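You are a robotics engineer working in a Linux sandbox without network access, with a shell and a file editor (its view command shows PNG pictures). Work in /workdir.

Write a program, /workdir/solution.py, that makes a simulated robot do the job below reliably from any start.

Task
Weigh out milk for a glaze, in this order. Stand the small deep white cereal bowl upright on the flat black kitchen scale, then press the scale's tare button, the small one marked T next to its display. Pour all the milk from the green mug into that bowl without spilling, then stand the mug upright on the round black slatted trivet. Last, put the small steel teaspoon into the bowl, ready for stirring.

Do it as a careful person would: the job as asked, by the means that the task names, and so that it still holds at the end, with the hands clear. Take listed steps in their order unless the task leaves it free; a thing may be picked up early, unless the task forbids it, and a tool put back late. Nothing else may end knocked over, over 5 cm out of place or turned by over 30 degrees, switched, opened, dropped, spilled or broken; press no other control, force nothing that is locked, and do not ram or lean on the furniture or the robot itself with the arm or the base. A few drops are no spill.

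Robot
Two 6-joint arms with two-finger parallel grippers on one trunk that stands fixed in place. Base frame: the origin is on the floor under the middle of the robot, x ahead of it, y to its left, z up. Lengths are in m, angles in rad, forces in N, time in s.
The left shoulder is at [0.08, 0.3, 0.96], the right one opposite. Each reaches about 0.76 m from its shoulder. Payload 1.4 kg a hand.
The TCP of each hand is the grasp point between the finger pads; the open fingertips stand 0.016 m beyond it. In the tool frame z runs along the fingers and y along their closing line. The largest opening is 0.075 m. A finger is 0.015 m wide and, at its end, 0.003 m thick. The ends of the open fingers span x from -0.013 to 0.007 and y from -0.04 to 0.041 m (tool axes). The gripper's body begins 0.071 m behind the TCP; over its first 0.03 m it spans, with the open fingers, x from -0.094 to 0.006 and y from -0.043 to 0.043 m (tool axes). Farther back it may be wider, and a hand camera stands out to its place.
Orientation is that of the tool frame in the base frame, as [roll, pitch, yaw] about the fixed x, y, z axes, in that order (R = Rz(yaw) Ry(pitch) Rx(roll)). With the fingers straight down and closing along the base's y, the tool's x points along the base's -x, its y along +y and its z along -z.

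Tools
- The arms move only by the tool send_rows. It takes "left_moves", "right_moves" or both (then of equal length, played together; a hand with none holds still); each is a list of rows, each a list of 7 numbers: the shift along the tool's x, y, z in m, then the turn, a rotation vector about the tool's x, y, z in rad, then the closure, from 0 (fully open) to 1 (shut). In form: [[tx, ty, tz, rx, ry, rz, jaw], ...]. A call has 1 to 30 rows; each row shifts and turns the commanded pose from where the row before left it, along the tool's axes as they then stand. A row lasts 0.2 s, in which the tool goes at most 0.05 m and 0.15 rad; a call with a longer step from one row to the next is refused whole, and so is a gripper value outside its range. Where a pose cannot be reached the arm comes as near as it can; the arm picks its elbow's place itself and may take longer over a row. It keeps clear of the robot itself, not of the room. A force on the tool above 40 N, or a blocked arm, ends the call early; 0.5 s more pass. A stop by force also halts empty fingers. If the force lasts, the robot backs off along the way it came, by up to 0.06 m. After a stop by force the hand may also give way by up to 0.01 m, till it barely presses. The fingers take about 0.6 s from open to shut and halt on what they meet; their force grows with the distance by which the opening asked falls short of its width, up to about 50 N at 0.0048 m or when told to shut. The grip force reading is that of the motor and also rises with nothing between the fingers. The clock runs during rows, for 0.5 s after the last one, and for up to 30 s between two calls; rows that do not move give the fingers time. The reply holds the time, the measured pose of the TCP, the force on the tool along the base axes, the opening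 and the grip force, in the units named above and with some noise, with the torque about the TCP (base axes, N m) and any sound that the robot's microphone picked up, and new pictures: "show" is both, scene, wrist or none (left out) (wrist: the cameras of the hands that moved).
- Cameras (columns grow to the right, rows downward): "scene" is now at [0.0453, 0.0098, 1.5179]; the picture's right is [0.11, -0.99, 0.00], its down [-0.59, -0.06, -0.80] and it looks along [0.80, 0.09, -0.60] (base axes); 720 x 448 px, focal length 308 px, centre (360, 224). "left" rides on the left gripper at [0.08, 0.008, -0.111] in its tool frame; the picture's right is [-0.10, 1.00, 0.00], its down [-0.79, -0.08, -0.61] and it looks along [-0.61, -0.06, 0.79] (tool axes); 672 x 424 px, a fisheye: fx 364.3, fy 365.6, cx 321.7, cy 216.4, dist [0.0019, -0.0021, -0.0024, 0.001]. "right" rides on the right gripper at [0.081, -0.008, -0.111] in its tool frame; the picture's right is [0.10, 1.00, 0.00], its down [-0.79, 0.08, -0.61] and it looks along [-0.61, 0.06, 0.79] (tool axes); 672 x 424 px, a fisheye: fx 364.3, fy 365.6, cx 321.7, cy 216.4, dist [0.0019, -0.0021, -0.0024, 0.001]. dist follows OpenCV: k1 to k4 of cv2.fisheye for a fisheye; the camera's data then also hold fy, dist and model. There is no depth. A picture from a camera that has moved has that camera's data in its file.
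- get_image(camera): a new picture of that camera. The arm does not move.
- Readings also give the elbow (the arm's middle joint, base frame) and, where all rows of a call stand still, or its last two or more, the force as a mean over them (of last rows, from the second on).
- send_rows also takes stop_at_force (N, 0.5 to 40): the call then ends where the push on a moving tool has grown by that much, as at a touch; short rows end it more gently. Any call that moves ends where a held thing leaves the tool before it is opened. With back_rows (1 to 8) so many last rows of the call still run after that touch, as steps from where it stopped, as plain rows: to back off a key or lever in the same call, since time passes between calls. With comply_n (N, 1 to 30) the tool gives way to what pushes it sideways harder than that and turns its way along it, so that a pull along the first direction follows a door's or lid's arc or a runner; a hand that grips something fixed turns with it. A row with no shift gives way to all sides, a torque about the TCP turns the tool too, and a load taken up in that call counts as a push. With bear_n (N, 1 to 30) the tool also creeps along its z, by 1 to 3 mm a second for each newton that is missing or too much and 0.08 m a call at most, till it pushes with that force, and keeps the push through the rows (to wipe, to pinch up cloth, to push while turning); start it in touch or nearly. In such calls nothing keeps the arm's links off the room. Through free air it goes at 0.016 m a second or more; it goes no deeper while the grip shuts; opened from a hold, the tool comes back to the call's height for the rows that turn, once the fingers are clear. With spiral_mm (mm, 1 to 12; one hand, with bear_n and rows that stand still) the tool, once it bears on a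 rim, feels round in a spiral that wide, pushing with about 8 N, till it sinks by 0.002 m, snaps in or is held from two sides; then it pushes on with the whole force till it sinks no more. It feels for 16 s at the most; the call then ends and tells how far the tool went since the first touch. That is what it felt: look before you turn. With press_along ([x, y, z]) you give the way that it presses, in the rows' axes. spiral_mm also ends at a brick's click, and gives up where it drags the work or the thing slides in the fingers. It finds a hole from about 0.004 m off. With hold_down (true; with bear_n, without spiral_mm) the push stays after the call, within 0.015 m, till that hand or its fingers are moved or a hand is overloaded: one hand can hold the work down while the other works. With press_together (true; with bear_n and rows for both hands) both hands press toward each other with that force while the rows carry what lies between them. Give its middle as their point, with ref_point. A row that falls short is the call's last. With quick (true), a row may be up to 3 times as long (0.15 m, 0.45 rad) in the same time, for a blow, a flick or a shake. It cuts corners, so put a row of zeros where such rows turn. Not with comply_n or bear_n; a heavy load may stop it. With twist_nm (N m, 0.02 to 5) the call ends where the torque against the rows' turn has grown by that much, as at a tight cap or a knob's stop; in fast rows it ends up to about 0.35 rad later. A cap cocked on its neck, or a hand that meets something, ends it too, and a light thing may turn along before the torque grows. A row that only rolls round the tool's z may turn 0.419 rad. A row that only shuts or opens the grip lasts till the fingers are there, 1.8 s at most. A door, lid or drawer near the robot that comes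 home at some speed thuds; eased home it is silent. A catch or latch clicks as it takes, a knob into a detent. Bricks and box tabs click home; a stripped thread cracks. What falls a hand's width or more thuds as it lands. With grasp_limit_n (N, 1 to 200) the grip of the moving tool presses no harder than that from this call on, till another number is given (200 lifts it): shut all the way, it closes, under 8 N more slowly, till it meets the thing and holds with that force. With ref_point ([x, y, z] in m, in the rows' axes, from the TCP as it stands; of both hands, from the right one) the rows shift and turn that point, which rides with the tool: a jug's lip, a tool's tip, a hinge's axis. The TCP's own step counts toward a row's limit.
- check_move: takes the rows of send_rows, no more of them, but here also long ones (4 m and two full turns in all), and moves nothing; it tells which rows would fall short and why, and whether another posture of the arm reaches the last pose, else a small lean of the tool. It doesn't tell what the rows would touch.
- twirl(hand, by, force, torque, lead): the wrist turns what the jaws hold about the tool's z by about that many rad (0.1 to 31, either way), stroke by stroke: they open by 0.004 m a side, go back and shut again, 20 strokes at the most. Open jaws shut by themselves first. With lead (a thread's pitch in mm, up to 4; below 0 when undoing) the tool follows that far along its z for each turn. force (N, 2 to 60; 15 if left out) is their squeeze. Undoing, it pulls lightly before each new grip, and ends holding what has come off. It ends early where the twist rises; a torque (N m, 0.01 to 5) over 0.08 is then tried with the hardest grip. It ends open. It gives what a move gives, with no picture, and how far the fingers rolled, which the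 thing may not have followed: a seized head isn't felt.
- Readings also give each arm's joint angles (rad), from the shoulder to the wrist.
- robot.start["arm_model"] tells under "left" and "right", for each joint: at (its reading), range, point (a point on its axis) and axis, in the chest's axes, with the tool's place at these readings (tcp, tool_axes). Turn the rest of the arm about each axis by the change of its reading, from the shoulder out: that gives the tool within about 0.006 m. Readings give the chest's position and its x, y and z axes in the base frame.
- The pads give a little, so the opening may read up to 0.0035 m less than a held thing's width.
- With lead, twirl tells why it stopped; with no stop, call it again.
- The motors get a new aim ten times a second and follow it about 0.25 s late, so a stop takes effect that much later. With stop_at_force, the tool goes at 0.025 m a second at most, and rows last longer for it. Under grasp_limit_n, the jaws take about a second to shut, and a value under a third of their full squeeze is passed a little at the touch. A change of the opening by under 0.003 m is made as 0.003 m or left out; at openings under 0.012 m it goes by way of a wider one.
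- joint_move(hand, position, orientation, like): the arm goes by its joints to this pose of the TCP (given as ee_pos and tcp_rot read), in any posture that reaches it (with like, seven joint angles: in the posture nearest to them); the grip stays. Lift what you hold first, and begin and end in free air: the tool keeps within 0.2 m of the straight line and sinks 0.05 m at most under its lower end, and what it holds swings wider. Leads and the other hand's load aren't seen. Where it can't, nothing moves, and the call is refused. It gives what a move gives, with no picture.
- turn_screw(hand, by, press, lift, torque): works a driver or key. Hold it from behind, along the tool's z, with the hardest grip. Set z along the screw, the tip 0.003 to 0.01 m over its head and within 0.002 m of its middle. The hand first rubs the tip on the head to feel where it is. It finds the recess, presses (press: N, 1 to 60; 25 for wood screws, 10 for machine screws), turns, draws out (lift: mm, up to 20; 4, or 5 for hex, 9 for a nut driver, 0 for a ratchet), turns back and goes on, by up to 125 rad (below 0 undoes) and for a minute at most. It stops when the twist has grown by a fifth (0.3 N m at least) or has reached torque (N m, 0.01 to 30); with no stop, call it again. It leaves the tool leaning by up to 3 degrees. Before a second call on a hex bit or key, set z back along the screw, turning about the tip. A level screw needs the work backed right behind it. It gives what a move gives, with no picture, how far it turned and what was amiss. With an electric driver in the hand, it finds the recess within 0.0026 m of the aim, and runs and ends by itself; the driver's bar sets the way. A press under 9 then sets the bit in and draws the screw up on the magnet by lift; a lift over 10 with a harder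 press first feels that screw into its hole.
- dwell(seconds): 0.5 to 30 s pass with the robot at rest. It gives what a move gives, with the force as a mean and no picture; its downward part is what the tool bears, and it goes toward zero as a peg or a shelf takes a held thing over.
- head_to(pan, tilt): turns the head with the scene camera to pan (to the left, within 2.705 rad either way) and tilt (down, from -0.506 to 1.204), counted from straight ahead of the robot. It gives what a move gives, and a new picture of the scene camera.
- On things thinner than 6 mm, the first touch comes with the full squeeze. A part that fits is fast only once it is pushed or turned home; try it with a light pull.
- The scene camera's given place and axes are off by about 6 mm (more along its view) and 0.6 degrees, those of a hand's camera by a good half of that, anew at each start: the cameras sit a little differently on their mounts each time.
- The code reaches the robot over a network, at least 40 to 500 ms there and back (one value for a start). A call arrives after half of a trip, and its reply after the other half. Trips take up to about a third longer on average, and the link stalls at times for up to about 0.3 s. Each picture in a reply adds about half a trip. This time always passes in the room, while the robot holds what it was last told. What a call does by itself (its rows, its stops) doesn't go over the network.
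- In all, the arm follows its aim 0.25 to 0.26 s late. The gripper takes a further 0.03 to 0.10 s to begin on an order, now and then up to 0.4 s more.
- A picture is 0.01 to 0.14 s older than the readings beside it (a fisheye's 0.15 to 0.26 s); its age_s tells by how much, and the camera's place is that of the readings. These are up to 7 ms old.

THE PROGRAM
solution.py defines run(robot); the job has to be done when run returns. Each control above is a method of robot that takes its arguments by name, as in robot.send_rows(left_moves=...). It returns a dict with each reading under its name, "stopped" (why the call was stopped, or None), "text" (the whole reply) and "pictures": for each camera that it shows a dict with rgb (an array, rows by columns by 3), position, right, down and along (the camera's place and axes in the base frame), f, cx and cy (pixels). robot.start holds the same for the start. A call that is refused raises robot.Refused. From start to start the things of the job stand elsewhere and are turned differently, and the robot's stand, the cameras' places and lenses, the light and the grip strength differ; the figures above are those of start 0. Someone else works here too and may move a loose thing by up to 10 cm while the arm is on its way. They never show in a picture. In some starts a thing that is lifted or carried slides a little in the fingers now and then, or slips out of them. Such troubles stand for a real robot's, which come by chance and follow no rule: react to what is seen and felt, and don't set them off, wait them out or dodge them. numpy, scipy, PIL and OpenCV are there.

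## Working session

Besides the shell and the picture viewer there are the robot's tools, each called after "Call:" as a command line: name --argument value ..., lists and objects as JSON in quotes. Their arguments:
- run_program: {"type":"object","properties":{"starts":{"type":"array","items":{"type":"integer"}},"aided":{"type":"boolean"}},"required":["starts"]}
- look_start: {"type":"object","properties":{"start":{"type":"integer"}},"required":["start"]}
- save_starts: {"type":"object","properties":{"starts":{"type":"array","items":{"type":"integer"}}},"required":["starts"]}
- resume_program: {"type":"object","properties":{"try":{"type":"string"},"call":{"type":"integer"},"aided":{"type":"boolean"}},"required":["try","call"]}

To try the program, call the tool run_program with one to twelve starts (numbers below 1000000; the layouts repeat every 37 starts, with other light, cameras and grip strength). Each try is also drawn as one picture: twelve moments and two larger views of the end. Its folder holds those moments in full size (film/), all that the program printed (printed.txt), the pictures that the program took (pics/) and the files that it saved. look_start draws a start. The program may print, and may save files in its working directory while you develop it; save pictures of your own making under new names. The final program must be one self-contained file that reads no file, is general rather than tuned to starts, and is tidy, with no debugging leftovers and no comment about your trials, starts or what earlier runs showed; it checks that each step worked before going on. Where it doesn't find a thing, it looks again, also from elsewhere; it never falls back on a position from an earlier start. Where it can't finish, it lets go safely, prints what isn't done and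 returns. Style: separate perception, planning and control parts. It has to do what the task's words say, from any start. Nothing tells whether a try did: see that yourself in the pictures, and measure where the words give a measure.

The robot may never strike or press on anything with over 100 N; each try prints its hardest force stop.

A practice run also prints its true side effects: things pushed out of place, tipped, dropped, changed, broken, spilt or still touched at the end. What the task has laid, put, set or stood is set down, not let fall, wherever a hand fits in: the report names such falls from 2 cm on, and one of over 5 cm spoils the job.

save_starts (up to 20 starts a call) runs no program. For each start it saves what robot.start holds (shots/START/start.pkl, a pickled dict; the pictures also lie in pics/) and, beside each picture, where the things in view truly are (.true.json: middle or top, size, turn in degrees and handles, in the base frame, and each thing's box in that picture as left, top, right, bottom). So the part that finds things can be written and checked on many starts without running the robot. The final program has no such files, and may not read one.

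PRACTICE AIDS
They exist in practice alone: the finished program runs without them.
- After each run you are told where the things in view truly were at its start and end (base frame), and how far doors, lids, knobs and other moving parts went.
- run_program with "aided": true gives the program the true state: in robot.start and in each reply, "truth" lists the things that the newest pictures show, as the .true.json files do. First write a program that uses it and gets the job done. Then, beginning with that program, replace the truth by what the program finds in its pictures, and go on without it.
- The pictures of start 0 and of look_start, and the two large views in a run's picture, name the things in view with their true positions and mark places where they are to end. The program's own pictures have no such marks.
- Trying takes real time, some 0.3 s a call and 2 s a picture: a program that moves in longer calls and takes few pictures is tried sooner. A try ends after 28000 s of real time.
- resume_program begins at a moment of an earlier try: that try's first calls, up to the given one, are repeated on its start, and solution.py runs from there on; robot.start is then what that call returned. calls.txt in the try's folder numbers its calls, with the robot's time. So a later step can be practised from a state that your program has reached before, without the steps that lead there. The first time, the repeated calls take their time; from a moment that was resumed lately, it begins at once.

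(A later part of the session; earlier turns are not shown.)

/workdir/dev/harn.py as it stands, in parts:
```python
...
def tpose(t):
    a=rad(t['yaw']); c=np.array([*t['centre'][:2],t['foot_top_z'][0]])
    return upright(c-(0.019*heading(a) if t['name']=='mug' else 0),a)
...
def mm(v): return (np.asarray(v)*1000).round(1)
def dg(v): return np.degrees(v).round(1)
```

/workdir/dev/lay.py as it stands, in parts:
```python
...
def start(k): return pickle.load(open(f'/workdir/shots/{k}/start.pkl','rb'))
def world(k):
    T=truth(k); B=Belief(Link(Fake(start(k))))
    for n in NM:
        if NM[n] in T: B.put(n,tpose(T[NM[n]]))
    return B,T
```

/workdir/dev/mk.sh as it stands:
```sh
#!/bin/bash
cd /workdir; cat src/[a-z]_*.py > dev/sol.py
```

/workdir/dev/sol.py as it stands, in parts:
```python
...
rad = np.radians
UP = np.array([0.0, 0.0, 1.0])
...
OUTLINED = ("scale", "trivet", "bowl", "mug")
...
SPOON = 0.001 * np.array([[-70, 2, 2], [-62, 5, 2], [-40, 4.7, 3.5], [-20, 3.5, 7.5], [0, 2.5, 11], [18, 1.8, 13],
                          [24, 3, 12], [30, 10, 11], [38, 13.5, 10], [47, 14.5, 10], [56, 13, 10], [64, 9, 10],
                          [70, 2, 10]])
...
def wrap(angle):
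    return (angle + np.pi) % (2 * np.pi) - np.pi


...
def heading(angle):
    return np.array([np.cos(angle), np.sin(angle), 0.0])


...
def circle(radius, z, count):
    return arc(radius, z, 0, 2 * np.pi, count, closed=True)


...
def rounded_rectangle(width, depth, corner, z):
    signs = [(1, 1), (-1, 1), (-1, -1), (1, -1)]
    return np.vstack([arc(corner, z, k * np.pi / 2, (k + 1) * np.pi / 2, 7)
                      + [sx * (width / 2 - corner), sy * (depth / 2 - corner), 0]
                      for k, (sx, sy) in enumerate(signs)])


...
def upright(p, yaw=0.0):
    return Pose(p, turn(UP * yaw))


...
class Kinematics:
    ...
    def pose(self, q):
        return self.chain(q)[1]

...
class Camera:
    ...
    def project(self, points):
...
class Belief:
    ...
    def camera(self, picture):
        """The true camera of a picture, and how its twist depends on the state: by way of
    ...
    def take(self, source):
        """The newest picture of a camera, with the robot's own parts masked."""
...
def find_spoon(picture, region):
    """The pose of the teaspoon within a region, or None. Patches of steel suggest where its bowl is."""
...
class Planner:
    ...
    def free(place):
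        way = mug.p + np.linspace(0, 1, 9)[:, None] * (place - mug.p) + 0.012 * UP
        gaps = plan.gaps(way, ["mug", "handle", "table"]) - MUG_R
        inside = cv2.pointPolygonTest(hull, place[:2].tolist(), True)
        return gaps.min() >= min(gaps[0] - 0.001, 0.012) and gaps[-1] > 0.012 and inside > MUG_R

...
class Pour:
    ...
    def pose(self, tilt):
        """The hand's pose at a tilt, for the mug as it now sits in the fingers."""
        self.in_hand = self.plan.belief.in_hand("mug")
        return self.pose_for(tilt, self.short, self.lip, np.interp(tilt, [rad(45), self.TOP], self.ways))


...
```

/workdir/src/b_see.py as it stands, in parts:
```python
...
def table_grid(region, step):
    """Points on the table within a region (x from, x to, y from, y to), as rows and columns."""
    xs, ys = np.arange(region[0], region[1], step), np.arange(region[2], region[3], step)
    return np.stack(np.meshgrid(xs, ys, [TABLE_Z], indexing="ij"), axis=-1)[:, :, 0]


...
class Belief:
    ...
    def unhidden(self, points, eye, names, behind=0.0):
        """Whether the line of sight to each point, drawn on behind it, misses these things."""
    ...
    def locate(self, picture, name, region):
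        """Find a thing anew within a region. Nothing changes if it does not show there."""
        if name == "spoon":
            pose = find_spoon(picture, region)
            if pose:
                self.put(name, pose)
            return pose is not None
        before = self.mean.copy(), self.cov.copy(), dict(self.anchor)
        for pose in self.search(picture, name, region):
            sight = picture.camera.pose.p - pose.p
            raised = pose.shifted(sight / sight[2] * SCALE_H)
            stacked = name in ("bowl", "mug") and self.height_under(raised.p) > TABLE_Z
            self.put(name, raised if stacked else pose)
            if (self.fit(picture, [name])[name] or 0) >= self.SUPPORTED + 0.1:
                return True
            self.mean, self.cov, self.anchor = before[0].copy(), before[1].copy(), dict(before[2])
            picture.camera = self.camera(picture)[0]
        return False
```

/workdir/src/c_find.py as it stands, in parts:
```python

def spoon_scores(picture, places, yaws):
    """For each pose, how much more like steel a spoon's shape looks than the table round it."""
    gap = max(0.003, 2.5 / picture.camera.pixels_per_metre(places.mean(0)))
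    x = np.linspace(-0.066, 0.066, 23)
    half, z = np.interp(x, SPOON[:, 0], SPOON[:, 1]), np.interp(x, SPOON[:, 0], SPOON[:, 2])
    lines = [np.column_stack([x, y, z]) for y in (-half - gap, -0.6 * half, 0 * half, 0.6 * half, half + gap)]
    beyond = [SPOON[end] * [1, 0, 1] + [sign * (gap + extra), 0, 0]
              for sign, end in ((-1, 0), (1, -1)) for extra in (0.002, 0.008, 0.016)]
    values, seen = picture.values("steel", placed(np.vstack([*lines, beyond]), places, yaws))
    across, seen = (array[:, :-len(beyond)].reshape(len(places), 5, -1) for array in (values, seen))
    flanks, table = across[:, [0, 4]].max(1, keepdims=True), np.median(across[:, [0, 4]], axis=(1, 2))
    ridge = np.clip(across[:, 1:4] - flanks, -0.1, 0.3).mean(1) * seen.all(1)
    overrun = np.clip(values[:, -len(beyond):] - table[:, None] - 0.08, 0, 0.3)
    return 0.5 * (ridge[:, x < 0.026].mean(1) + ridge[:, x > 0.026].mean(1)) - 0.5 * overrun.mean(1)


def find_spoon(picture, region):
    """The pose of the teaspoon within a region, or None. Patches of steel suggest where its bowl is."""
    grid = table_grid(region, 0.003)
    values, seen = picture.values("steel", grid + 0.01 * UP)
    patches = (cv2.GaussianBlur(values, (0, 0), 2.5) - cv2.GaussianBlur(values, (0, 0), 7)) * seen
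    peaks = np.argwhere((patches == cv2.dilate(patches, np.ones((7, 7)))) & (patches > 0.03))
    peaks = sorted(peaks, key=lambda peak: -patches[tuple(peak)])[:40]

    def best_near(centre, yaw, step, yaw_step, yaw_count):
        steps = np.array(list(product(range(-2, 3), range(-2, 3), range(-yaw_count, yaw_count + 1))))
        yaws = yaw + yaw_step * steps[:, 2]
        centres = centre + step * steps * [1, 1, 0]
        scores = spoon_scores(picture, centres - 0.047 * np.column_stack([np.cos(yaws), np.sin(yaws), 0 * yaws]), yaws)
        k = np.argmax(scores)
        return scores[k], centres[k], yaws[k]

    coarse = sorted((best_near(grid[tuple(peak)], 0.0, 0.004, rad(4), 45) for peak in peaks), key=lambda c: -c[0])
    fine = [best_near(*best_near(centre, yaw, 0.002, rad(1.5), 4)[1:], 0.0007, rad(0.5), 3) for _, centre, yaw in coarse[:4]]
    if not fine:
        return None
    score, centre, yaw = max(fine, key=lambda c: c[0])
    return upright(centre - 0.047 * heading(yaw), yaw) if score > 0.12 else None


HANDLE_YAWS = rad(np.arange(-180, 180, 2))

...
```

```bash
cd /workdir; cat src/e_ctl.py; cat dev/harn.py dev/lay.py dev/t_spoon.py dev/t_plan.py
```

```text
# ======================================================================================
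# Control
# ======================================================================================

class Link:
    """The robot, with its newest readings and the sounds heard so far."""

    def __init__(self, robot):
        self.robot, self.reply, self.sounds = robot, robot.start, []

    def call(self, tool, **arguments):
        try:
            reply = getattr(self.robot, tool)(**arguments)
        except self.robot.Refused as refusal:
            raise Setback(f"{tool} was refused: {refusal}") from refusal
        self.sounds.append(reply.get("heard") or "")
        self.reply = {**self.reply, **reply}
        return self.reply


class Arm:
    """Moves one hand through true poses. The joints are soft and stick, so the command leads the
    aim by the friction, by the sag under a load, and by whatever else the readings show."""

    FRICTION = rad([0.15, 0.8, 0.65, 0.5, 0.33, 0.33])
    SOFTNESS = 1 / np.array([80, 80, 80, 10, 10, 10])
    ROW_TIME = 0.2

    def __init__(self, side, link, belief):
        self.side, self.link, self.belief = side, link, belief
        self.plan = Planner(side, belief)
        self.kinematics = self.plan.kinematics
        self.closure, self.parked = 0.0, False
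        self.weight, self.weight_at = 0.0, np.zeros(3)
        self.restart(read_pose(link.reply, side))

    def restart(self, command):
        self.command = command
        self.aim = self.kinematics.solve(command)[0]
        self.lead, self.bias = np.zeros(6), np.zeros(6)

    @property
    def opening(self):
        return self.link.reply[self.side + "_opening"]

    @property
    def pose(self):
        """Where the hand truly is."""
        return self.belief.hand(self.side)

    @property
    def aimed(self):
        """Where the hand is meant to be."""
        return self.plan.pose_at(self.aim)

    def sag(self, q):
        """How far the joints give for each newton that the hand carries."""
        lever = self.kinematics.pose(q).R @ self.weight_at
        return self.SOFTNESS * (self.kinematics.jacobian(q).T @ np.r_[np.cross(lever, -UP), -UP])

    def weigh(self):
        """The load on the hand, reckoned from how far the joints hang from their aim."""
        sag = self.sag(self.aim)
        hang = read_joints(self.link.reply, self.side) - self.aim
        trust = sag / self.FRICTION ** 2
        return self.weight + (hang - self.bias) @ trust / (sag @ trust)

    def rows_through(self, path, weight=None):
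        """Rows along a path of joint angles, over which the load made up for changes to `weight`."""
        rows = []
        weights = np.linspace(self.weight, self.weight if weight is None else weight, len(path) + 1)[1:]
        for q, self.weight in zip(path, weights):
            self.lead = np.clip(self.lead + 3 * (q - self.aim), -self.FRICTION, self.FRICTION)
            self.bias *= np.exp(-norm(q - self.aim) / 0.5)
            self.aim = q
            motors = q + self.lead + self.bias - self.weight * self.sag(q)
            motors[2] = max(motors[2], self.kinematics.straight + 0.1)
            motors = np.clip(motors, *(self.kinematics.limits + [0.01, -0.01]).T)
            origin, goal = self.command, self.kinematics.pose(motors)
            twist = origin.twist_to(goal)
            count = 1 + int(max(norm(twist[:3]) / 0.145, norm(twist[3:]) / 0.048))
            for k in range(1, count + 1):
                target = origin.toward(goal, k / count)
                step = self.command.inverse() @ target
                rows.append([*step.p.tolist(), *turn_of(step.R).tolist(), self.closure])
                self.command = target
        return rows

    def send(self, rows, **options):
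        try:
            for first in range(0, len(rows), 30):
                reply = self.link.call("send_rows", **{self.side + "_moves": rows[first:first + 30]}, **options)
                if reply["stopped"]:
                    raise Setback(f"the {self.side} hand was stopped: {reply['stopped']}")
        except Setback:
            self.restart(read_pose(self.link.reply, self.side))
            raise

    def follow(self, pose_at, speed, turn_rate, in_joints=False, weight=None):
        """Follow a path, given as a function of the share done, with a gentle start and end."""
        as_pose = self.kinematics.pose if in_joints else (lambda pose: pose)
        probes = [as_pose(pose_at(share)) for share in np.linspace(0, 1, 9)]
        twists = np.array([a.twist_to(b) for a, b in zip(probes, probes[1:])])
        seconds = max(np.linalg.norm(twists[:, 3:], axis=1).sum() / speed,
                      np.linalg.norm(twists[:, :3], axis=1).sum() / turn_rate,
                      0.0 if weight is None else abs(weight - self.weight) / 2.5)
        count = int(np.ceil(seconds / self.ROW_TIME)) + 1
        pace = np.minimum(np.minimum(np.arange(count) + 0.7, np.arange(count)[::-1] + 0.7), 3.0)
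        path = [pose_at(share) for share in np.cumsum(pace) / pace.sum()]
        if not in_joints:
            path = [self.plan.joints(self.plan.pulled_in(pose))[0] for pose in path]
        self.parked = False
        self.send(self.rows_through(path, weight))

    def line(self, goal, speed=0.07, turn_rate=0.4, weight=None):
        origin = self.aimed
        self.follow(lambda share: origin.toward(goal, share), speed, turn_rate, weight=weight)

    def travel(self, goal, speed=0.17):
        """Go to a pose by the joints, round whatever stands in the way."""
        for stop in self.plan.route(self.aimed, goal, self.opening):
            origin, target = self.aim, self.plan.joints(stop)[0]
            self.follow(lambda share: origin + share * (target - origin), speed, 3.3 * speed, in_joints=True)

    def carry(self, goal):
        """Go to a pose along straight lines, which keep the load level."""
        for stop in self.plan.route(self.aimed, goal, self.opening, level=True):
            self.line(stop)

    def settle(self, goal, tolerance=0.002, tries=2):
        """Creep until the readings put the hand at the goal."""
        goal = self.plan.pulled_in(goal)
        for _ in range(tries):
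            twist = self.pose.twist_to(goal)
            if norm(twist[3:]) < tolerance and norm(twist[:3]) < 10 * tolerance:
                break
            target = self.plan.joints(goal)[0]
            J = self.kinematics.jacobian(target) * np.array([0.15] * 3 + [1.0] * 3)[:, None]
            error = np.linalg.solve(J.T @ J + 0.015 ** 2 * np.eye(6), J.T @ np.r_[0.15 * twist[:3], twist[3:]])
            reverse = (error * self.lead < 0) & (np.abs(error) > 0.003)
            self.bias += np.clip(error - (target - self.aim), -0.03, 0.03)
            self.lead = np.where(reverse, -0.4 * self.lead, self.lead)
            self.send(self.rows_through([target]))

    def bear(self, weight, at=None):
        """Where the hand is, take up a load that acts at a point; below 0 the hand presses down."""
        if at is not None:
            self.weight_at = self.aimed.inverse() @ at
        self.line(self.aimed, weight=weight)

    def grip(self, opening, force=200):
        self.closure = float(np.clip(1 - opening / FULL_OPENING, 0, 1))
        self.send([[0.0] * 6 + [self.closure]] * 2, grasp_limit_n=force)

    def park(self):
        """Go out of the way, and command that pose outright, so that rows again start from a known one."""
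        if self.parked:
            return
        self.travel(self.plan.parking())
        pose = self.kinematics.pose(self.aim)
        self.link.call("joint_move", hand=self.side, position=pose.p.tolist(),
                       orientation=Rotation.from_matrix(pose.R).as_euler("xyz").tolist())
        self.restart(pose)
        self.parked = True
import pickle,cv2,numpy as np,inspect
from sol import *
NM={'scale':'kitchen scale','bowl':'cereal bowl','mug':'mug','trivet':'trivet','spoon':'teaspoon'}
def tpose(t):
    a=rad(t['yaw']); c=np.array([*t['centre'][:2],t['foot_top_z'][0]])
    return upright(c-(0.019*heading(a) if t['name']=='mug' else 0),a)
def pack(r):
    r=dict(r); r['pictures']={c:{**p,'rgb':cv2.imencode('.png',p['rgb'])[1]} for c,p in r.get('pictures',{}).items()}; return r
def unpack(r):
    r=dict(r); r['pictures']={c:{**p,'rgb':cv2.imdecode(p['rgb'],1)} for c,p in r.get('pictures',{}).items()}; return r
class Rec:
    def __init__(s,robot): s._r=robot; s.start=robot.start; s.Refused=robot.Refused; s.log=[('start',{},pack(robot.start))]; s.truth={t['name']:t for t in robot.start.get('truth',[])}
    def __getattr__(s,n):
        def f(**k):
            r=getattr(s._r,n)(**k); s.log.append((n,k,pack(r))); s.truth.update({t['name']:t for t in r.get('truth') or []})
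            for l in r['text'].split('\n'):
                if not l.startswith(('t:','left_','right_','chest','head','left joints','right joints')) and n!='get_image': print(f'    #{len(s.log)-1}>',l[:200])
            return r
        return f
    def save(s): pickle.dump(s.log,open('log.pkl','wb'))
def load(run): return [(n,k,unpack(r)) for n,k,r in pickle.load(open(f'/workdir/runs/{run}/log.pkl','rb'))]
def overlay(B,pic,names):
    im=cv2.resize(pic.reply['pictures'][pic.source]['rgb'][...,::-1],None,fx=1,fy=1).copy(); im[pic.free<.5]//=2
    for n in names:
        if n=='fingers' or B.knows(n):
            for o,P in B.curves(pic,n):
                for u in o.seen(pic.camera,P)[0]: cv2.circle(im,tuple(np.round(np.clip(u,-1e4,1e4)).astype(int).tolist()),1,(0,0,255),-1)
    return im
def mm(v): return (np.asarray(v)*1000).round(1)
def dg(v): return np.degrees(v).round(1)
from harn import *
import json
class Fake:
    Refused=ValueError
    def __init__(s,st): s.start=st
def truth(k):
    d=json.load(open(f'/workdir/shots/{k}/pics/000_scene.true.json'))['things']; return {t['name']:t for t in d}
def start(k): return pickle.load(open(f'/workdir/shots/{k}/start.pkl','rb'))
def world(k):
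    T=truth(k); B=Belief(Link(Fake(start(k))))
    for n in NM:
        if NM[n] in T: B.put(n,tpose(T[NM[n]]))
    return B,T
from lay import *
import time,sol
for k in range(40):
    T=truth(k); B=Belief(Link(Fake(start(k)))); pic=B.take('scene'); t0=time.time()
    p=find_spoon(pic,(0.42,0.92,-0.55,0.65)); t=T.get('teaspoon')
    sc=p and spoon_scores(pic,p.p[None],np.array([p.yaw]))[0]
    if t: S=tpose(t); vis=pic.values('steel',S@(SPOON*[1,0,1]))[1].mean()
    print(k,'vis %.1f'%vis if t else 'none',p and '%.2f'%sc,p and (mm((p.p-S.p)[:2]).tolist(),float(dg(wrap(p.yaw-S.yaw)))) if t else p and p.p,'far',(lambda q:q and '%.2f'%spoon_scores(pic,q.p[None],np.array([q.yaw]))[0])(find_spoon(pic,(.66,.95,-.55,.65))),end=' | ')
from lay import *
import sys,time
for k in map(int,sys.argv[1:]) if sys.argv[1:] else range(37):
    B,T=world(k); L,R=Planner('left',B),Planner('right',B); t0=time.time(); o=[k]
    try:
        spot=bowl_spot(B); g=plan_bowl_grasp(L,spot); o+=['bowl pitch',int(np.degrees(np.arcsin(-g.R[2,2])))]
        B.put('bowl',upright(spot)); p=B.thing('scale')@plan_press(L)
        ps=pouring_pitches(R); po=Pour(R,handle_grasp(ps[0]).inverse()); o+=['r',round(R.kinematics.distance(spot),3),len(ps),mm(po.margin)]
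        for i in range(6):
            m=B.thing('mug'); g=plan_handle_grasp(R,m,ps,sorted(range(-32,33,8),key=abs))
            if g: o+=['HANDLE',int(round(np.degrees(wrap(azimuth(g.R[:,2])-np.pi)))),int(round(np.degrees(np.arcsin(-g.R[2,2]))))]; break
            pin,goal=plan_mug_turn(R,ps,0.009); o+=['T(%d,%d,%d)'%(round(np.degrees(np.arcsin(-pin.R[2,2]))),round(np.degrees(wrap(goal.yaw-m.yaw))),1000*norm(goal.p-m.p))]; B.put('mug',goal)
        B.put('mug',B.thing('trivet').shifted(.018*UP))
        g=plan_spoon_grasp(L)
        B.forget('spoon'); B.anchor['spoon']=g.inverse(); B.carrier['spoon']='left'
        r=B.thing('bowl')@plan_spoon_rest(L); s=r@g.inverse(); 
    except Setback as e: o+=['FAIL',str(e)]
    print(*o,'%.0fs'%(time.time()-t0),flush=True)
```

```bash
cd /workdir; cat src/f_job.py
```

```text
# ======================================================================================
# The job
# ======================================================================================

class Job:
    """The steps of the job. Each starts from what is seen and held, so it can be begun afresh."""

    TRIES = 6
    WORKPLACE = (0.42, 0.92, -0.55, 0.65)
    HEAD_POSES = ((0.05, 0.78), (0.35, 0.66), (-0.25, 0.66))
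    OPENING = {"bowl": BOWL_OPENING, "mug": HANDLE_OPENING, "spoon": SPOON_OPENING}
    HELD_BETWEEN = {"bowl": (0.003, 0.018), "mug": (0.007, 0.02), "spoon": (0.0025, 0.016)}
    ZERO_WIDTH = 0.5

    def __init__(self, robot):
        self.link = Link(robot)
        self.belief = Belief(self.link)
        self.left, self.right = self.arms = [Arm(side, self.link, self.belief) for side in SIDES]
        self.taken_from = {}
        self.pinch_depth = 0.009

    # ---- looking

    def snap(self, source):
        self.link.call("get_image", camera=source)
        return self.belief.take(source)

    def outlooks(self):
        """Pictures of the table from one place after another."""
        for pan, tilt in self.HEAD_POSES:
            self.link.call("head_to", pan=pan, tilt=tilt)
            yield self.belief.take("scene")
        self.link.call("head_to", pan=self.HEAD_POSES[0][0], tilt=self.HEAD_POSES[0][1])
        for arm in self.arms:
            if not self.belief.carried(arm.side):
                arm.travel(tool_at(arm.kinematics.base + [0.36, -0.13 * arm.kinematics.sign, 0.17], 0.0, rad(70)))
                yield self.snap(arm.side)
                arm.park()

    def survey(self, *needed):
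        """Look over the table until the things that are needed have been seen. Whatever has been
        moved is searched for near its last place first."""
        belief, seen = self.belief, set(self.belief.carrier)
        for picture in self.outlooks():
            supports = belief.update(picture)
            for name in (*OUTLINED, "spoon"):
                if name in seen or (supports.get(name) or 0) >= belief.SUPPORTED:
                    seen.add(name)
                elif name in needed or supports.get(name) is not None:
                    near = [region_round(belief.thing(name).p, 0.14)] if belief.knows(name) else []
                    if any(belief.locate(picture, name, region) for region in near + [self.WORKPLACE]):
                        seen.add(name)
            if seen.issuperset(needed):
                return
        raise Setback("cannot find the " + " and the ".join(sorted(set(needed) - seen)))

    def look(self, arm, *needed, fingers=False):
        """Correct the belief by a picture from the hand, and by one from the head if it holds something."""
        load = self.belief.carried(arm.side)
        if load:
            self.check_hold(arm)
            self.belief.loosen(load)
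        picture = self.snap(arm.side)
        if fingers:
            self.belief.fit_fingers(picture)
        supports = [self.belief.update(picture)]
        if load:
            supports.append(self.belief.update(self.snap("scene")))
        for name in needed:
            shown = [support[name] for support in supports if support[name] is not None]
            if shown and max(shown) < self.belief.SUPPORTED:
                raise Setback(f"the {name} is not where it was")
        return picture

    def view(self, arm, name, pitch, swing=0, roll=0, point=(0, 0, 0)):
        """Look at a point of a thing from close by (angles in degrees)."""
        arm.travel(arm.plan.viewpoint(self.belief.thing(name) @ point, rad(pitch), rad(swing), rad(roll)))
        return self.look(arm, name, fingers=True)

    def scale_shows_zero(self):
        for pitch, swing in ((68, 0), (60, -20), (60, 20)):
            width = display_width(self.belief, self.view(self.left, "scale", pitch, swing, point=DISPLAY_AT))
            if width is not None:
                return width < self.ZERO_WIDTH
        raise Setback("cannot read the scale's display")

    def find_handle(self, arm):
        """Look at the mug from several sides until it is plain where its handle points."""
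        votes = 0
        for count, swing in enumerate((40, -40, 0, 65, -65)):
            votes = votes + handle_votes(self.belief, self.view(arm, "mug", 62, swing, point=(0, 0, 0.04)))
            if count and handle_yaw(votes) is not None:
                return self.belief.turn_to("mug", handle_yaw(votes))
        raise Setback("cannot see the mug's handle")

    def stands_on(self, name, base, within):
        offset = self.belief.thing(name).p - self.belief.thing(base).p
        return name not in self.belief.carrier and norm(offset[:2]) < within and offset[2] > 0.01

    # ---- handling

    def holds(self, arm):
        load = self.belief.carried(arm.side)
        return load is not None and self.HELD_BETWEEN[load][0] < arm.opening < self.HELD_BETWEEN[load][1]

    def check_hold(self, arm):
        if not self.holds(arm):
            raise Setback(f"the {self.belief.carried(arm.side)} is not in the fingers")

    def reach_for(self, arm, name, grasp, opening):
        """Bring the open fingers round a thing, by a grasp that is given in the thing's frame."""
        def goal(share):
            return stood_off(self.belief.thing(name) @ grasp, share)

        arm.grip(opening)
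        arm.travel(goal(1.0))
        arm.settle(goal(1.0), 0.004, 1)
        self.look(arm, name)
        arm.line(goal(0.22), speed=0.04)
        arm.settle(goal(0.22))
        self.look(arm, name)
        arm.line(goal(0.0), speed=0.015)
        arm.settle(goal(0.0), 0.0015)

    def lift(self, arm, name, weight):
        """Shut the fingers on a thing and raise it a little."""
        self.taken_from[name] = pose = self.belief.thing(name)
        arm.grip(0.0)
        self.belief.put(name, pose, arm.side)
        self.check_hold(arm)
        arm.bear(weight, at=pose.p + 0.04 * UP)
        arm.line(arm.aimed.shifted(0.03 * UP), speed=0.03)
        for _ in range(2 if weight else 0):
            arm.bear(arm.weigh())
        self.check_hold(arm)

    def set_down(self, arm, name, spot, *base):
        """Stand the held thing on a spot, which is given as a function of the belief."""
        self.look(arm, *base)
        yaw = plan_set_down(arm.plan, name, spot())

        def goal(height):
            return upright(spot() + height * UP, yaw) @ self.belief.in_hand(name).inverse()

        arm.carry(goal(0.02))
        self.look(arm, *base)
        arm.line(goal(0.008), speed=0.03)
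        arm.line(goal(-0.003), speed=0.015)
        self.let_go(arm, self.OPENING[name])
        self.withdraw(arm)

    def let_go(self, arm, opening):
        """Hand the load over to what lies under it, and open the fingers."""
        load = self.belief.carried(arm.side)
        if load:
            pose = self.belief.thing(load)
            self.belief.put(load, upright(np.r_[pose.p[:2], self.belief.height_under(pose.p)], pose.yaw))
        if arm.weight:
            arm.bear(0.0)
        arm.grip(opening)

    def withdraw(self, arm):
        arm.line(stood_off(arm.aimed), speed=0.04)
        arm.park()
        arm.grip(FULL_OPENING)

    def turn_mug(self, arm, pitches):
        """Pinch the mug's body and turn it on the table, with most of its weight taken off."""
        pinch, goal = plan_mug_turn(arm.plan, pitches, self.pinch_depth)
        self.reach_for(arm, "mug", pinch, FULL_OPENING)
        mug, hand = self.belief.thing("mug"), arm.aimed
        try:
            arm.grip(0.066, force=40)
            if arm.opening < 0.0738:
                raise Setback("the pinch on the mug is too shallow")
            arm.bear(2.2, at=mug.p + 0.04 * UP)
            arm.follow(lambda share: mug.toward(goal, share) @ mug.inverse() @ hand, 0.035, 0.28)
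        except Setback:
            self.pinch_depth = max(self.pinch_depth - 0.002, 0.003)
            raise
        self.belief.put("mug", goal)
        self.let_go(arm, FULL_OPENING)
        arm.line(stood_off(arm.aimed), speed=0.03)

    def take_mug(self, pitches):
        """Take the mug by its handle, after turning it as often as that asks."""
        arm = self.right
        for _ in range(6):
            self.find_handle(arm)
            mug = self.belief.thing("mug")
            grasp = plan_handle_grasp(arm.plan, mug, pitches, skews=sorted(range(-32, 33, 8), key=abs))
            if grasp:
                self.reach_for(arm, "mug", grasp, HANDLE_OPENING)
                for opening in (0.033, 0.027, 0.021, 0.015):
                    arm.grip(opening)
                if self.belief.locate(self.snap(arm.side), "mug", region_round(mug.p, 0.05)):
                    self.belief.turn_to("mug", azimuth(arm.pose.p - self.belief.thing("mug").p))
                return self.lift(arm, "mug", 3.5)
            self.turn_mug(arm, pitches)
        raise Setback("the mug's handle does not come round")

    # ---- the steps

    def stand_bowl(self):
        arm = self.left
        if not self.holds(arm):
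            self.survey(*OUTLINED, "spoon")
            if self.stands_on("bowl", "scale", 0.045):
                return
            self.view(arm, "scale", 60)
            self.view(arm, "bowl", 65, -15, -50)
            self.reach_for(arm, "bowl", plan_bowl_grasp(arm.plan, bowl_spot(self.belief)), BOWL_OPENING)
            self.lift(arm, "bowl", 3.0)
        self.set_down(arm, "bowl", lambda: bowl_spot(self.belief), "scale")
        self.survey("bowl", "scale")
        if not self.stands_on("bowl", "scale", 0.045):
            raise Setback("the bowl does not stand on the scale")

    def press_tare(self):
        arm = self.left
        self.view(arm, "scale", 60, 0, -60)
        press = plan_press(arm.plan)

        def above(height):
            return (self.belief.thing("scale") @ press).shifted(height * UP)

        arm.grip(0.0)
        arm.travel(above(0.03))
        self.look(arm, "scale")
        arm.line(above(0.012), speed=0.03)
        arm.settle(above(0.012))
        self.look(arm, "scale")
        arm.settle(above(0.01))
        self.link.sounds.clear()
        arm.line(above(-0.003), speed=0.02)
        for force in (1.5, 3.0, 4.5):
            if not any("click" in sound for sound in self.link.sounds):
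                arm.bear(-force, at=arm.aimed @ PRESS_POINT)
        arm.line(above(0.03), speed=0.04, weight=0.0)
        if not self.scale_shows_zero():
            raise Setback("the scale does not show zero")
        arm.park()
        arm.grip(FULL_OPENING)

    def pour_milk(self):
        arm = self.right
        if not self.holds(arm):
            self.survey("bowl", "mug")
            self.take_mug(pouring_pitches(arm.plan))
        self.look(arm, "bowl")
        pour, beside = Pour(arm.plan, self.belief.in_hand("mug")), arm.aimed
        arm.carry(pour.pose(0.0))
        for tilt in (0, 22, 40):
            arm.line(pour.pose(rad(tilt)), speed=0.04, turn_rate=0.25, weight=arm.weigh())
            if tilt != 22:
                self.look(arm, "bowl")
        for tilt in np.linspace(rad(40), Pour.TOP, 10)[1:]:
            arm.line(pour.pose(tilt), speed=0.04, turn_rate=0.12, weight=arm.weigh())
        for tilt in (Pour.TOP - rad(8), Pour.TOP) * 2:
            self.link.call("dwell", seconds=1.0)
            arm.line(pour.pose(tilt), turn_rate=0.7)
        self.link.call("dwell", seconds=2.0)
        self.look(arm)
        emptied = self.belief.thing("mug").tilt > rad(105)
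        for tilt in (90, 65, 40, 20, 0):
            arm.line(pour.pose(rad(tilt)), speed=0.06)
        arm.carry(beside)
        shows_zero = self.scale_shows_zero()
        self.left.park()
        if shows_zero or not emptied:
            raise Setback("the milk has not all gone into the bowl")

    def stand_mug(self):
        arm = self.right
        if not self.holds(arm):
            self.survey("mug", "trivet")
            if self.stands_on("mug", "trivet", 0.04):
                return
            self.take_mug(HANDLE_PITCHES)
        self.set_down(arm, "mug", lambda: self.belief.thing("trivet") @ (TRIVET_H * UP), "trivet")
        self.survey("mug", "trivet")
        if not self.stands_on("mug", "trivet", 0.04):
            raise Setback("the mug does not stand on the trivet")

    def take_spoon(self):
        arm = self.left
        self.survey("spoon", "bowl")
        grasp, spoon = plan_spoon_grasp(arm.plan), self.belief.thing("spoon")
        arm.travel(spoon @ grasp.shifted([0.04, 0, 0.045]))
        if not self.belief.locate(self.look(arm, fingers=True), "spoon", region_round(spoon.p, 0.075)):
            raise Setback("the spoon is not where it was")
        goal = self.belief.thing("spoon") @ plan_spoon_grasp(arm.plan)
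        arm.grip(SPOON_OPENING)
        arm.line(goal.shifted(0.016 * UP), speed=0.05)
        arm.settle(goal.shifted(0.016 * UP))
        arm.line(goal.shifted(-0.003 * UP), speed=0.02)
        arm.bear(-2.5, at=goal.p)
        self.lift(arm, "spoon", 0.0)

    def lay_spoon(self):
        arm = self.left
        if not self.holds(arm):
            self.take_spoon()
        rest = plan_spoon_rest(arm.plan)

        def above(height):
            return (self.belief.thing("bowl") @ rest).shifted(height * UP)

        arm.travel(above(0.075), speed=0.1)
        self.look(arm, "bowl")
        arm.line(above(0.02), speed=0.04)
        arm.settle(above(0.02), 0.003)
        self.look(arm, "bowl")
        arm.line(above(0.0), speed=0.02)
        self.let_go(arm, SPOON_RELEASE)
        self.belief.forget("spoon")
        arm.line(arm.aimed.shifted(-0.03 * arm.aimed.R[:, 2]), speed=0.02)
        arm.grip(FULL_OPENING / 2)
        self.view(arm, "bowl", 60, point=(0, 0, 0.05))
        arm.park()

    # ---- going through with it

    def recover(self):
        """Take empty hands out of the way, and see how things now stand."""
        for arm in self.arms:
            load = self.belief.carried(arm.side)
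            if self.holds(arm):
                arm.line(arm.aimed.shifted(0.01 * UP), speed=0.03)
            elif not arm.parked:
                arm.weight = 0.0
                self.let_go(arm, self.OPENING[load] if load else FULL_OPENING if arm.opening > 0.055 else arm.opening)
                self.withdraw(arm)
        self.survey()

    def attempt(self, step):
        """Try a step until it has worked; returns whether it has."""
        for count in range(self.TRIES):
            try:
                if count:
                    self.recover()
                step()
                return True
            except Setback as setback:
                print(f"Setback: {setback}.")
        return False

    def give_up(self):
        """Put what is held back where it was taken from, and take the hands away."""
        for arm in self.arms:
            if self.holds(arm):
                load = self.belief.carried(arm.side)
                self.set_down(arm, load, lambda: self.taken_from[load].p)

    def begin(self):
        for arm in self.arms:
            arm.park()

    def do(self):
        steps = [("move the arms out of view", self.begin),
                 ("stand the bowl on the scale", self.stand_bowl),
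                 ("press tare", self.press_tare),
                 ("pour the milk into the bowl", self.pour_milk),
                 ("stand the mug on the trivet", self.stand_mug),
                 ("put the teaspoon into the bowl", self.lay_spoon)]
        while steps and self.attempt(steps[0][1]):
            steps.pop(0)
        if steps:
            self.attempt(self.give_up)
            self.attempt(self.recover)
            print("Not done: " + "; ".join(name for name, _ in steps) + ".")


def run(robot):
    Job(robot).do()
```

```bash
cd /workdir/dev; bash mk.sh; sed -i 's/(0.42,0.92,-0.55,0.65)/(0.42,0.76,-0.3,0.62)/; s/(.66,.95,-.55,.65)/(.66,.76,-.3,.62)/' t_spoon.py; OMP_NUM_THREADS=1 python t_spoon.py | tr '|' '\n'
```

```text
0 vis 1.0 0.28 ([4.5, 7.4], 1.0) far None 
 1 vis 0.3 0.17 ([72.0, -469.5], 69.0) far 0.14 
 2 vis 1.0 0.28 ([-5.3, -1.4], 0.5) far 0.16 
 3 vis 0.8 0.16 ([2.6, -474.2], 75.0) far None 
 4 vis 1.0 0.29 ([-0.4, -5.3], 0.0) far 0.16 
 5 vis 1.0 0.27 ([-10.7, -2.3], 0.5) far 0.18 
 6 vis 1.0 0.29 ([-2.4, -8.7], 1.0) far 0.13 
 7 vis 1.0 0.28 ([-0.8, 0.2], 0.5) far 0.22 
 8 vis 0.8 0.14 ([221.6, -273.9], 102.0) far 0.14 
 9 vis 1.0 0.26 ([5.3, -9.0], 0.0) far None 
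 10 vis 1.0 0.28 ([-6.6, -0.3], 1.0) far 0.20 
 11 vis 1.0 0.28 ([1.2, 1.0], -2.5) far 0.16 
 12 vis 0.9 0.18 ([-5.5, 8.4], -0.5) far 0.13 
 13 vis 1.0 0.27 ([-4.8, -3.7], 1.0) far 0.13 
 14 vis 1.0 0.28 ([-9.7, 9.4], -0.5) far 0.20 
 15 vis 1.0 0.27 ([-4.9, -8.6], 0.5) far 0.26 
 16 vis 1.0 0.25 ([3.5, 1.0], 0.0) far 0.22 
 17 vis 1.0 0.22 ([-17.4, -9.7], 0.0) far 0.19 
 18 vis 1.0 0.27 ([-9.4, -10.9], 0.0) far 0.18 
 19 vis 1.0 0.28 ([-5.0, -10.3], 0.5) far 0.19 
 20 vis 1.0 0.27 ([-5.1, 9.8], -0.5) far 0.17 
 21 vis 1.0 0.27 ([-0.7, 4.7], 1.0) far 0.21 
 22 vis 1.0 0.28 ([-9.2, -0.6], 1.0) far 0.22 
 23 vis 1.0 0.29 ([11.1, -2.7], -1.5) far 0.18 
 24 vis 1.0 0.27 ([-14.9, -12.3], 0.0) far 0.16 
 25 vis 1.0 0.26 ([1.2, 7.5], 0.0) far 0.15 
 26 vis 1.0 0.29 ([-8.5, -9.3], 1.0) far 0.26 
 27 vis 1.0 0.28 ([-1.7, -5.0], 0.0) far 0.19 
 28 vis 1.0 0.28 ([0.2, -1.2], 0.5) far None 
 29 vis 1.0 0.28 ([-6.9, 3.0], 1.0) far 0.15 
 30 vis 1.0 0.27 ([3.7, 10.4], 0.0) far None 
 31 vis 1.0 0.27 ([1.1, -4.6], 0.5) far 0.25 
 32 vis 1.0 0.25 ([3.3, 0.2], 1.5) far 0.16 
 33 vis 1.0 0.29 ([6.0, -2.0], 0.0) far None 
 34 vis 1.0 0.28 ([-3.5, -7.3], 1.5) far 0.18 
 35 vis 0.5 0.16 ([119.2, -423.4], -100.5) far 0.14 
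 36 vis 1.0 0.24 ([-8.0, -0.8], -1.0) far 0.12 
 37 vis 1.0 0.28 ([7.6, 1.4], 2.0) far 0.14 
 38 vis 0.4 0.19 ([75.1, -468.7], 69.5) far 0.15 
 39 vis 1.0 0.29 ([-4.2, 11.3], 1.0) far 0.15 
 
```

```bash
cd /workdir/dev; cat > t_sp2.py <<'E'
from lay import *
ims=[]
for k in [1,3,7,8,15,16,21,22,26,31,35,17]:
    B,T=world(k); pic=B.take('scene'); im=start(k)['pictures']['scene']['rgb'][...,::-1].copy()
    for reg,col in (((0.42,0.76,-0.3,0.62),(0,255,0)),((.66,.76,-.3,.62),(0,0,255))):
        p=find_spoon(pic,reg)
        if p:
            for u in pic.camera.project(p@(SPOON*[1,0,1])): cv2.circle(im,tuple(np.round(u).astype(int).tolist()),1,col,-1)
    im=im[110:400,130:600]; cv2.putText(im,str(k),(5,20),0,.7,(255,255,0),2); ims.append(im)
cv2.imwrite('/tmp/o.png',np.vstack([np.hstack(ims[i:i+3]) for i in range(0,12,3)]))
E
OMP_NUM_THREADS=1 python t_sp2.py
```

```text
(no output)
```

View /tmp/o.png

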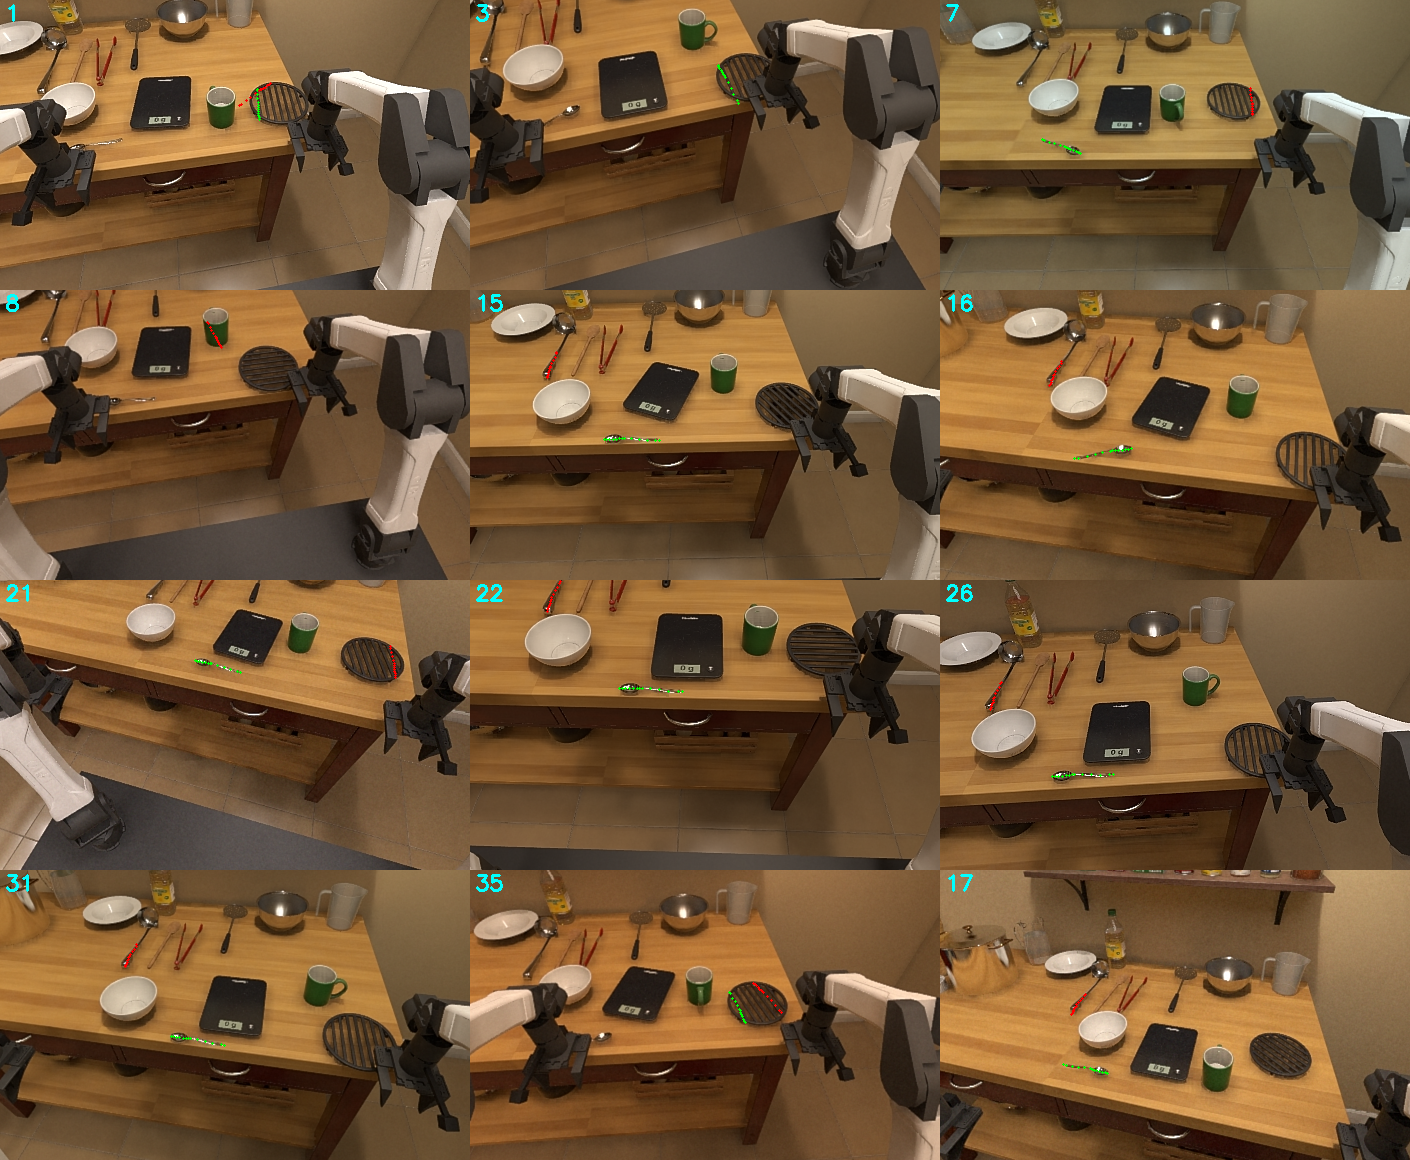

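```bash
cd /workdir; python - <<'E'
import re
p='src/c_find.py'; s=open(p).read()
a=s.index('def find_spoon'); b=s.index('HANDLE_YAWS =')
s=s[:a]+'''def find_spoon(belief, picture, region):
    """The pose of the teaspoon within a region, or None. Patches of steel suggest where its bowl is;
    those on other things, or far beyond the arm's reach, do not count."""
    grid = table_grid(region, 0.003)
    values, seen = picture.values("steel", grid + 0.01 * UP)
    patches = (cv2.GaussianBlur(values, (0, 0), 2.5) - cv2.GaussianBlur(values, (0, 0), 7)) * seen
    peaks = (patches == cv2.dilate(patches, np.ones((7, 7)))) & (patches > 0.03)
    centres = grid[peaks][np.argsort(-patches[peaks])]
    centres = centres[belief.unhidden(centres + 0.01 * UP, picture.camera.pose.p, OUTLINED)]

    def best_near(guess, step, yaw_step, yaw_count):
        _, centre, yaw = guess
        steps = np.array(list(product(range(-2, 3), range(-2, 3), range(-yaw_count, yaw_count + 1))))
        yaws, centres = yaw + yaw_step * steps[:, 2], centre + step * steps * [1, 1, 0]
        places = centres - SPOON_BOWL_AT * np.column_stack([np.cos(yaws), np.sin(yaws), 0 * yaws])
        scores = spoon_scores(picture, places, yaws) - (places[:, 0] > SPOON_REACH)
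        k = np.argmax(scores)
        return scores[k], centres[k], yaws[k]

    guesses = [best_near((0.0, centre, 0.0), 0.004, rad(4), 45) for centre in centres[:40]]
    guesses = [best_near(best_near(guess, 0.002, rad(1.5), 4), 0.0007, rad(0.5), 3)
               for guess in sorted(guesses, key=lambda guess: -guess[0])[:4]]
    score, centre, yaw = max(guesses, key=lambda guess: guess[0], default=(0.0, None, None))
    return upright(centre - SPOON_BOWL_AT * heading(yaw), yaw) if score > 0.15 else None


'''+s[b:]
s=s.replace('''

def spoon_scores''','''

SPOON_BOWL_AT = 0.047
SPOON_REACH = 0.73


def spoon_scores''',1)
open(p,'w').write(s)
p='src/b_see.py'; s=open(p).read()
s=s.replace("pose = find_spoon(picture, region)","pose = find_spoon(self, picture, region)")
open(p,'w').write(s)
E
cd dev; bash mk.sh; cat > t_spoon.py <<'E'
from lay import *
import time,sol
for k in range(40):
    B,T=world(k); pic=B.take('scene'); t0=time.time()
    p=find_spoon(B,pic,(0.42,0.92,-0.55,0.65)); t=T.get('teaspoon'); dt=time.time()-t0
    sc=p and spoon_scores(pic,p.p[None],np.array([p.yaw]))[0]
    if t: S=tpose(t); vis=pic.values('steel',S@(SPOON*[1,0,1]))[1].mean()
    cov=np.zeros(pic.free.shape,np.uint8); cv2.fillConvexPoly(cov,cv2.convexHull(pic.camera.project(S@rounded_rectangle(.17,.05,.01,0)).astype(np.int32)),1); pic.free[cov>0]=0
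    q=find_spoon(B,pic,(0.42,0.92,-0.55,0.65))
    print(k,'vis %.1f'%vis if t else 'none',p and '%.2f'%sc,p and (mm((p.p-S.p)[:2]).tolist(),float(dg(wrap(p.yaw-S.yaw)))) if t else p and p.p,'else',q and ('%.2f'%spoon_scores(pic,q.p[None],np.array([q.yaw]))[0],q.p.round(2)),'%.1f'%dt)
E
OMP_NUM_THREADS=1 python t_spoon.py
```

```text
0 vis 1.0 0.28 ([4.5, 7.0], 1.0) else None 0.7
1 vis 0.3 0.15 ([58.4, -471.3], 79.0) else ('0.15', array([ 0.62, -0.21,  0.88])) 0.5
2 vis 1.0 0.28 ([-5.6, -2.4], 1.0) else None 0.6
3 vis 0.8 None None else None 0.5
4 vis 1.0 0.29 ([-0.0, -5.1], -0.5) else None 0.7
5 vis 1.0 0.27 ([-10.6, -2.7], 0.5) else None 0.7
6 vis 1.0 0.29 ([-2.4, -8.7], 1.0) else ('0.17', array([0.42, 0.3 , 0.88])) 0.6
7 vis 1.0 0.28 ([-1.1, -0.4], -0.0) else None 0.5
8 vis 0.8 None None else None 0.4
9 vis 1.0 0.26 ([5.3, -9.0], 0.0) else None 0.5
10 vis 1.0 0.28 ([-6.6, -0.3], 1.0) else None 0.6
11 vis 1.0 0.28 ([1.2, 1.4], -2.5) else None 0.6
12 vis 0.9 0.18 ([-5.6, 8.0], -0.5) else None 0.5
13 vis 1.0 0.27 ([-4.8, -3.7], 1.0) else None 0.6
14 vis 1.0 0.28 ([-9.7, 9.7], -0.5) else None 0.6
15 vis 1.0 0.27 ([-4.9, -8.3], 0.5) else None 0.7
16 vis 1.0 0.25 ([3.9, -0.2], -0.5) else None 0.6
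17 vis 1.0 0.22 ([-17.4, -9.3], 0.0) else None 0.6
18 vis 1.0 0.27 ([-9.4, -11.3], 0.0) else None 0.5
19 vis 1.0 0.28 ([-5.0, -10.0], 0.5) else None 0.6
20 vis 1.0 0.27 ([-5.1, 9.5], -0.5) else None 0.6
21 vis 1.0 0.27 ([-0.7, 5.0], 1.0) else None 0.7
22 vis 1.0 0.28 ([-9.2, -1.0], 1.0) else ('0.17', array([0.72, 0.43, 0.88])) 0.6
23 vis 1.0 0.29 ([11.1, -2.7], -1.5) else None 0.7
24 vis 1.0 0.27 ([-14.9, -11.9], 0.0) else None 0.7
25 vis 1.0 0.26 ([1.2, 6.5], 0.0) else None 0.5
26 vis 1.0 0.29 ([-8.5, -9.0], 1.0) else ('0.16', array([0.73, 0.46, 0.88])) 0.7
27 vis 1.0 0.28 ([-1.7, -5.0], 0.0) else ('0.16', array([0.73, 0.47, 0.88])) 0.8
28 vis 1.0 0.28 ([0.2, -2.3], 0.5) else None 0.6
29 vis 1.0 0.28 ([-6.9, 3.0], 1.0) else ('0.18', array([0.41, 0.29, 0.88])) 0.7
30 vis 1.0 0.27 ([3.7, 10.4], 0.0) else None 0.7
31 vis 1.0 0.28 ([1.1, -1.6], 0.5) else None 0.7
32 vis 1.0 0.25 ([3.3, 0.2], 1.5) else None 0.7
33 vis 1.0 0.29 ([6.0, -2.0], 0.0) else ('0.18', array([0.43, 0.29, 0.88])) 0.7
34 vis 1.0 0.27 ([-3.5, -7.0], 1.5) else ('0.18', array([0.42, 0.27, 0.88])) 0.7
35 vis 0.5 None None else None 0.5
36 vis 1.0 0.24 ([-8.0, -0.8], -1.0) else None 0.6
37 vis 1.0 0.28 ([7.6, 1.0], 2.0) else None 0.7
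38 vis 0.4 None None else None 0.5
39 vis 1.0 0.29 ([-4.2, 11.7], 1.0) else None 0.7
```

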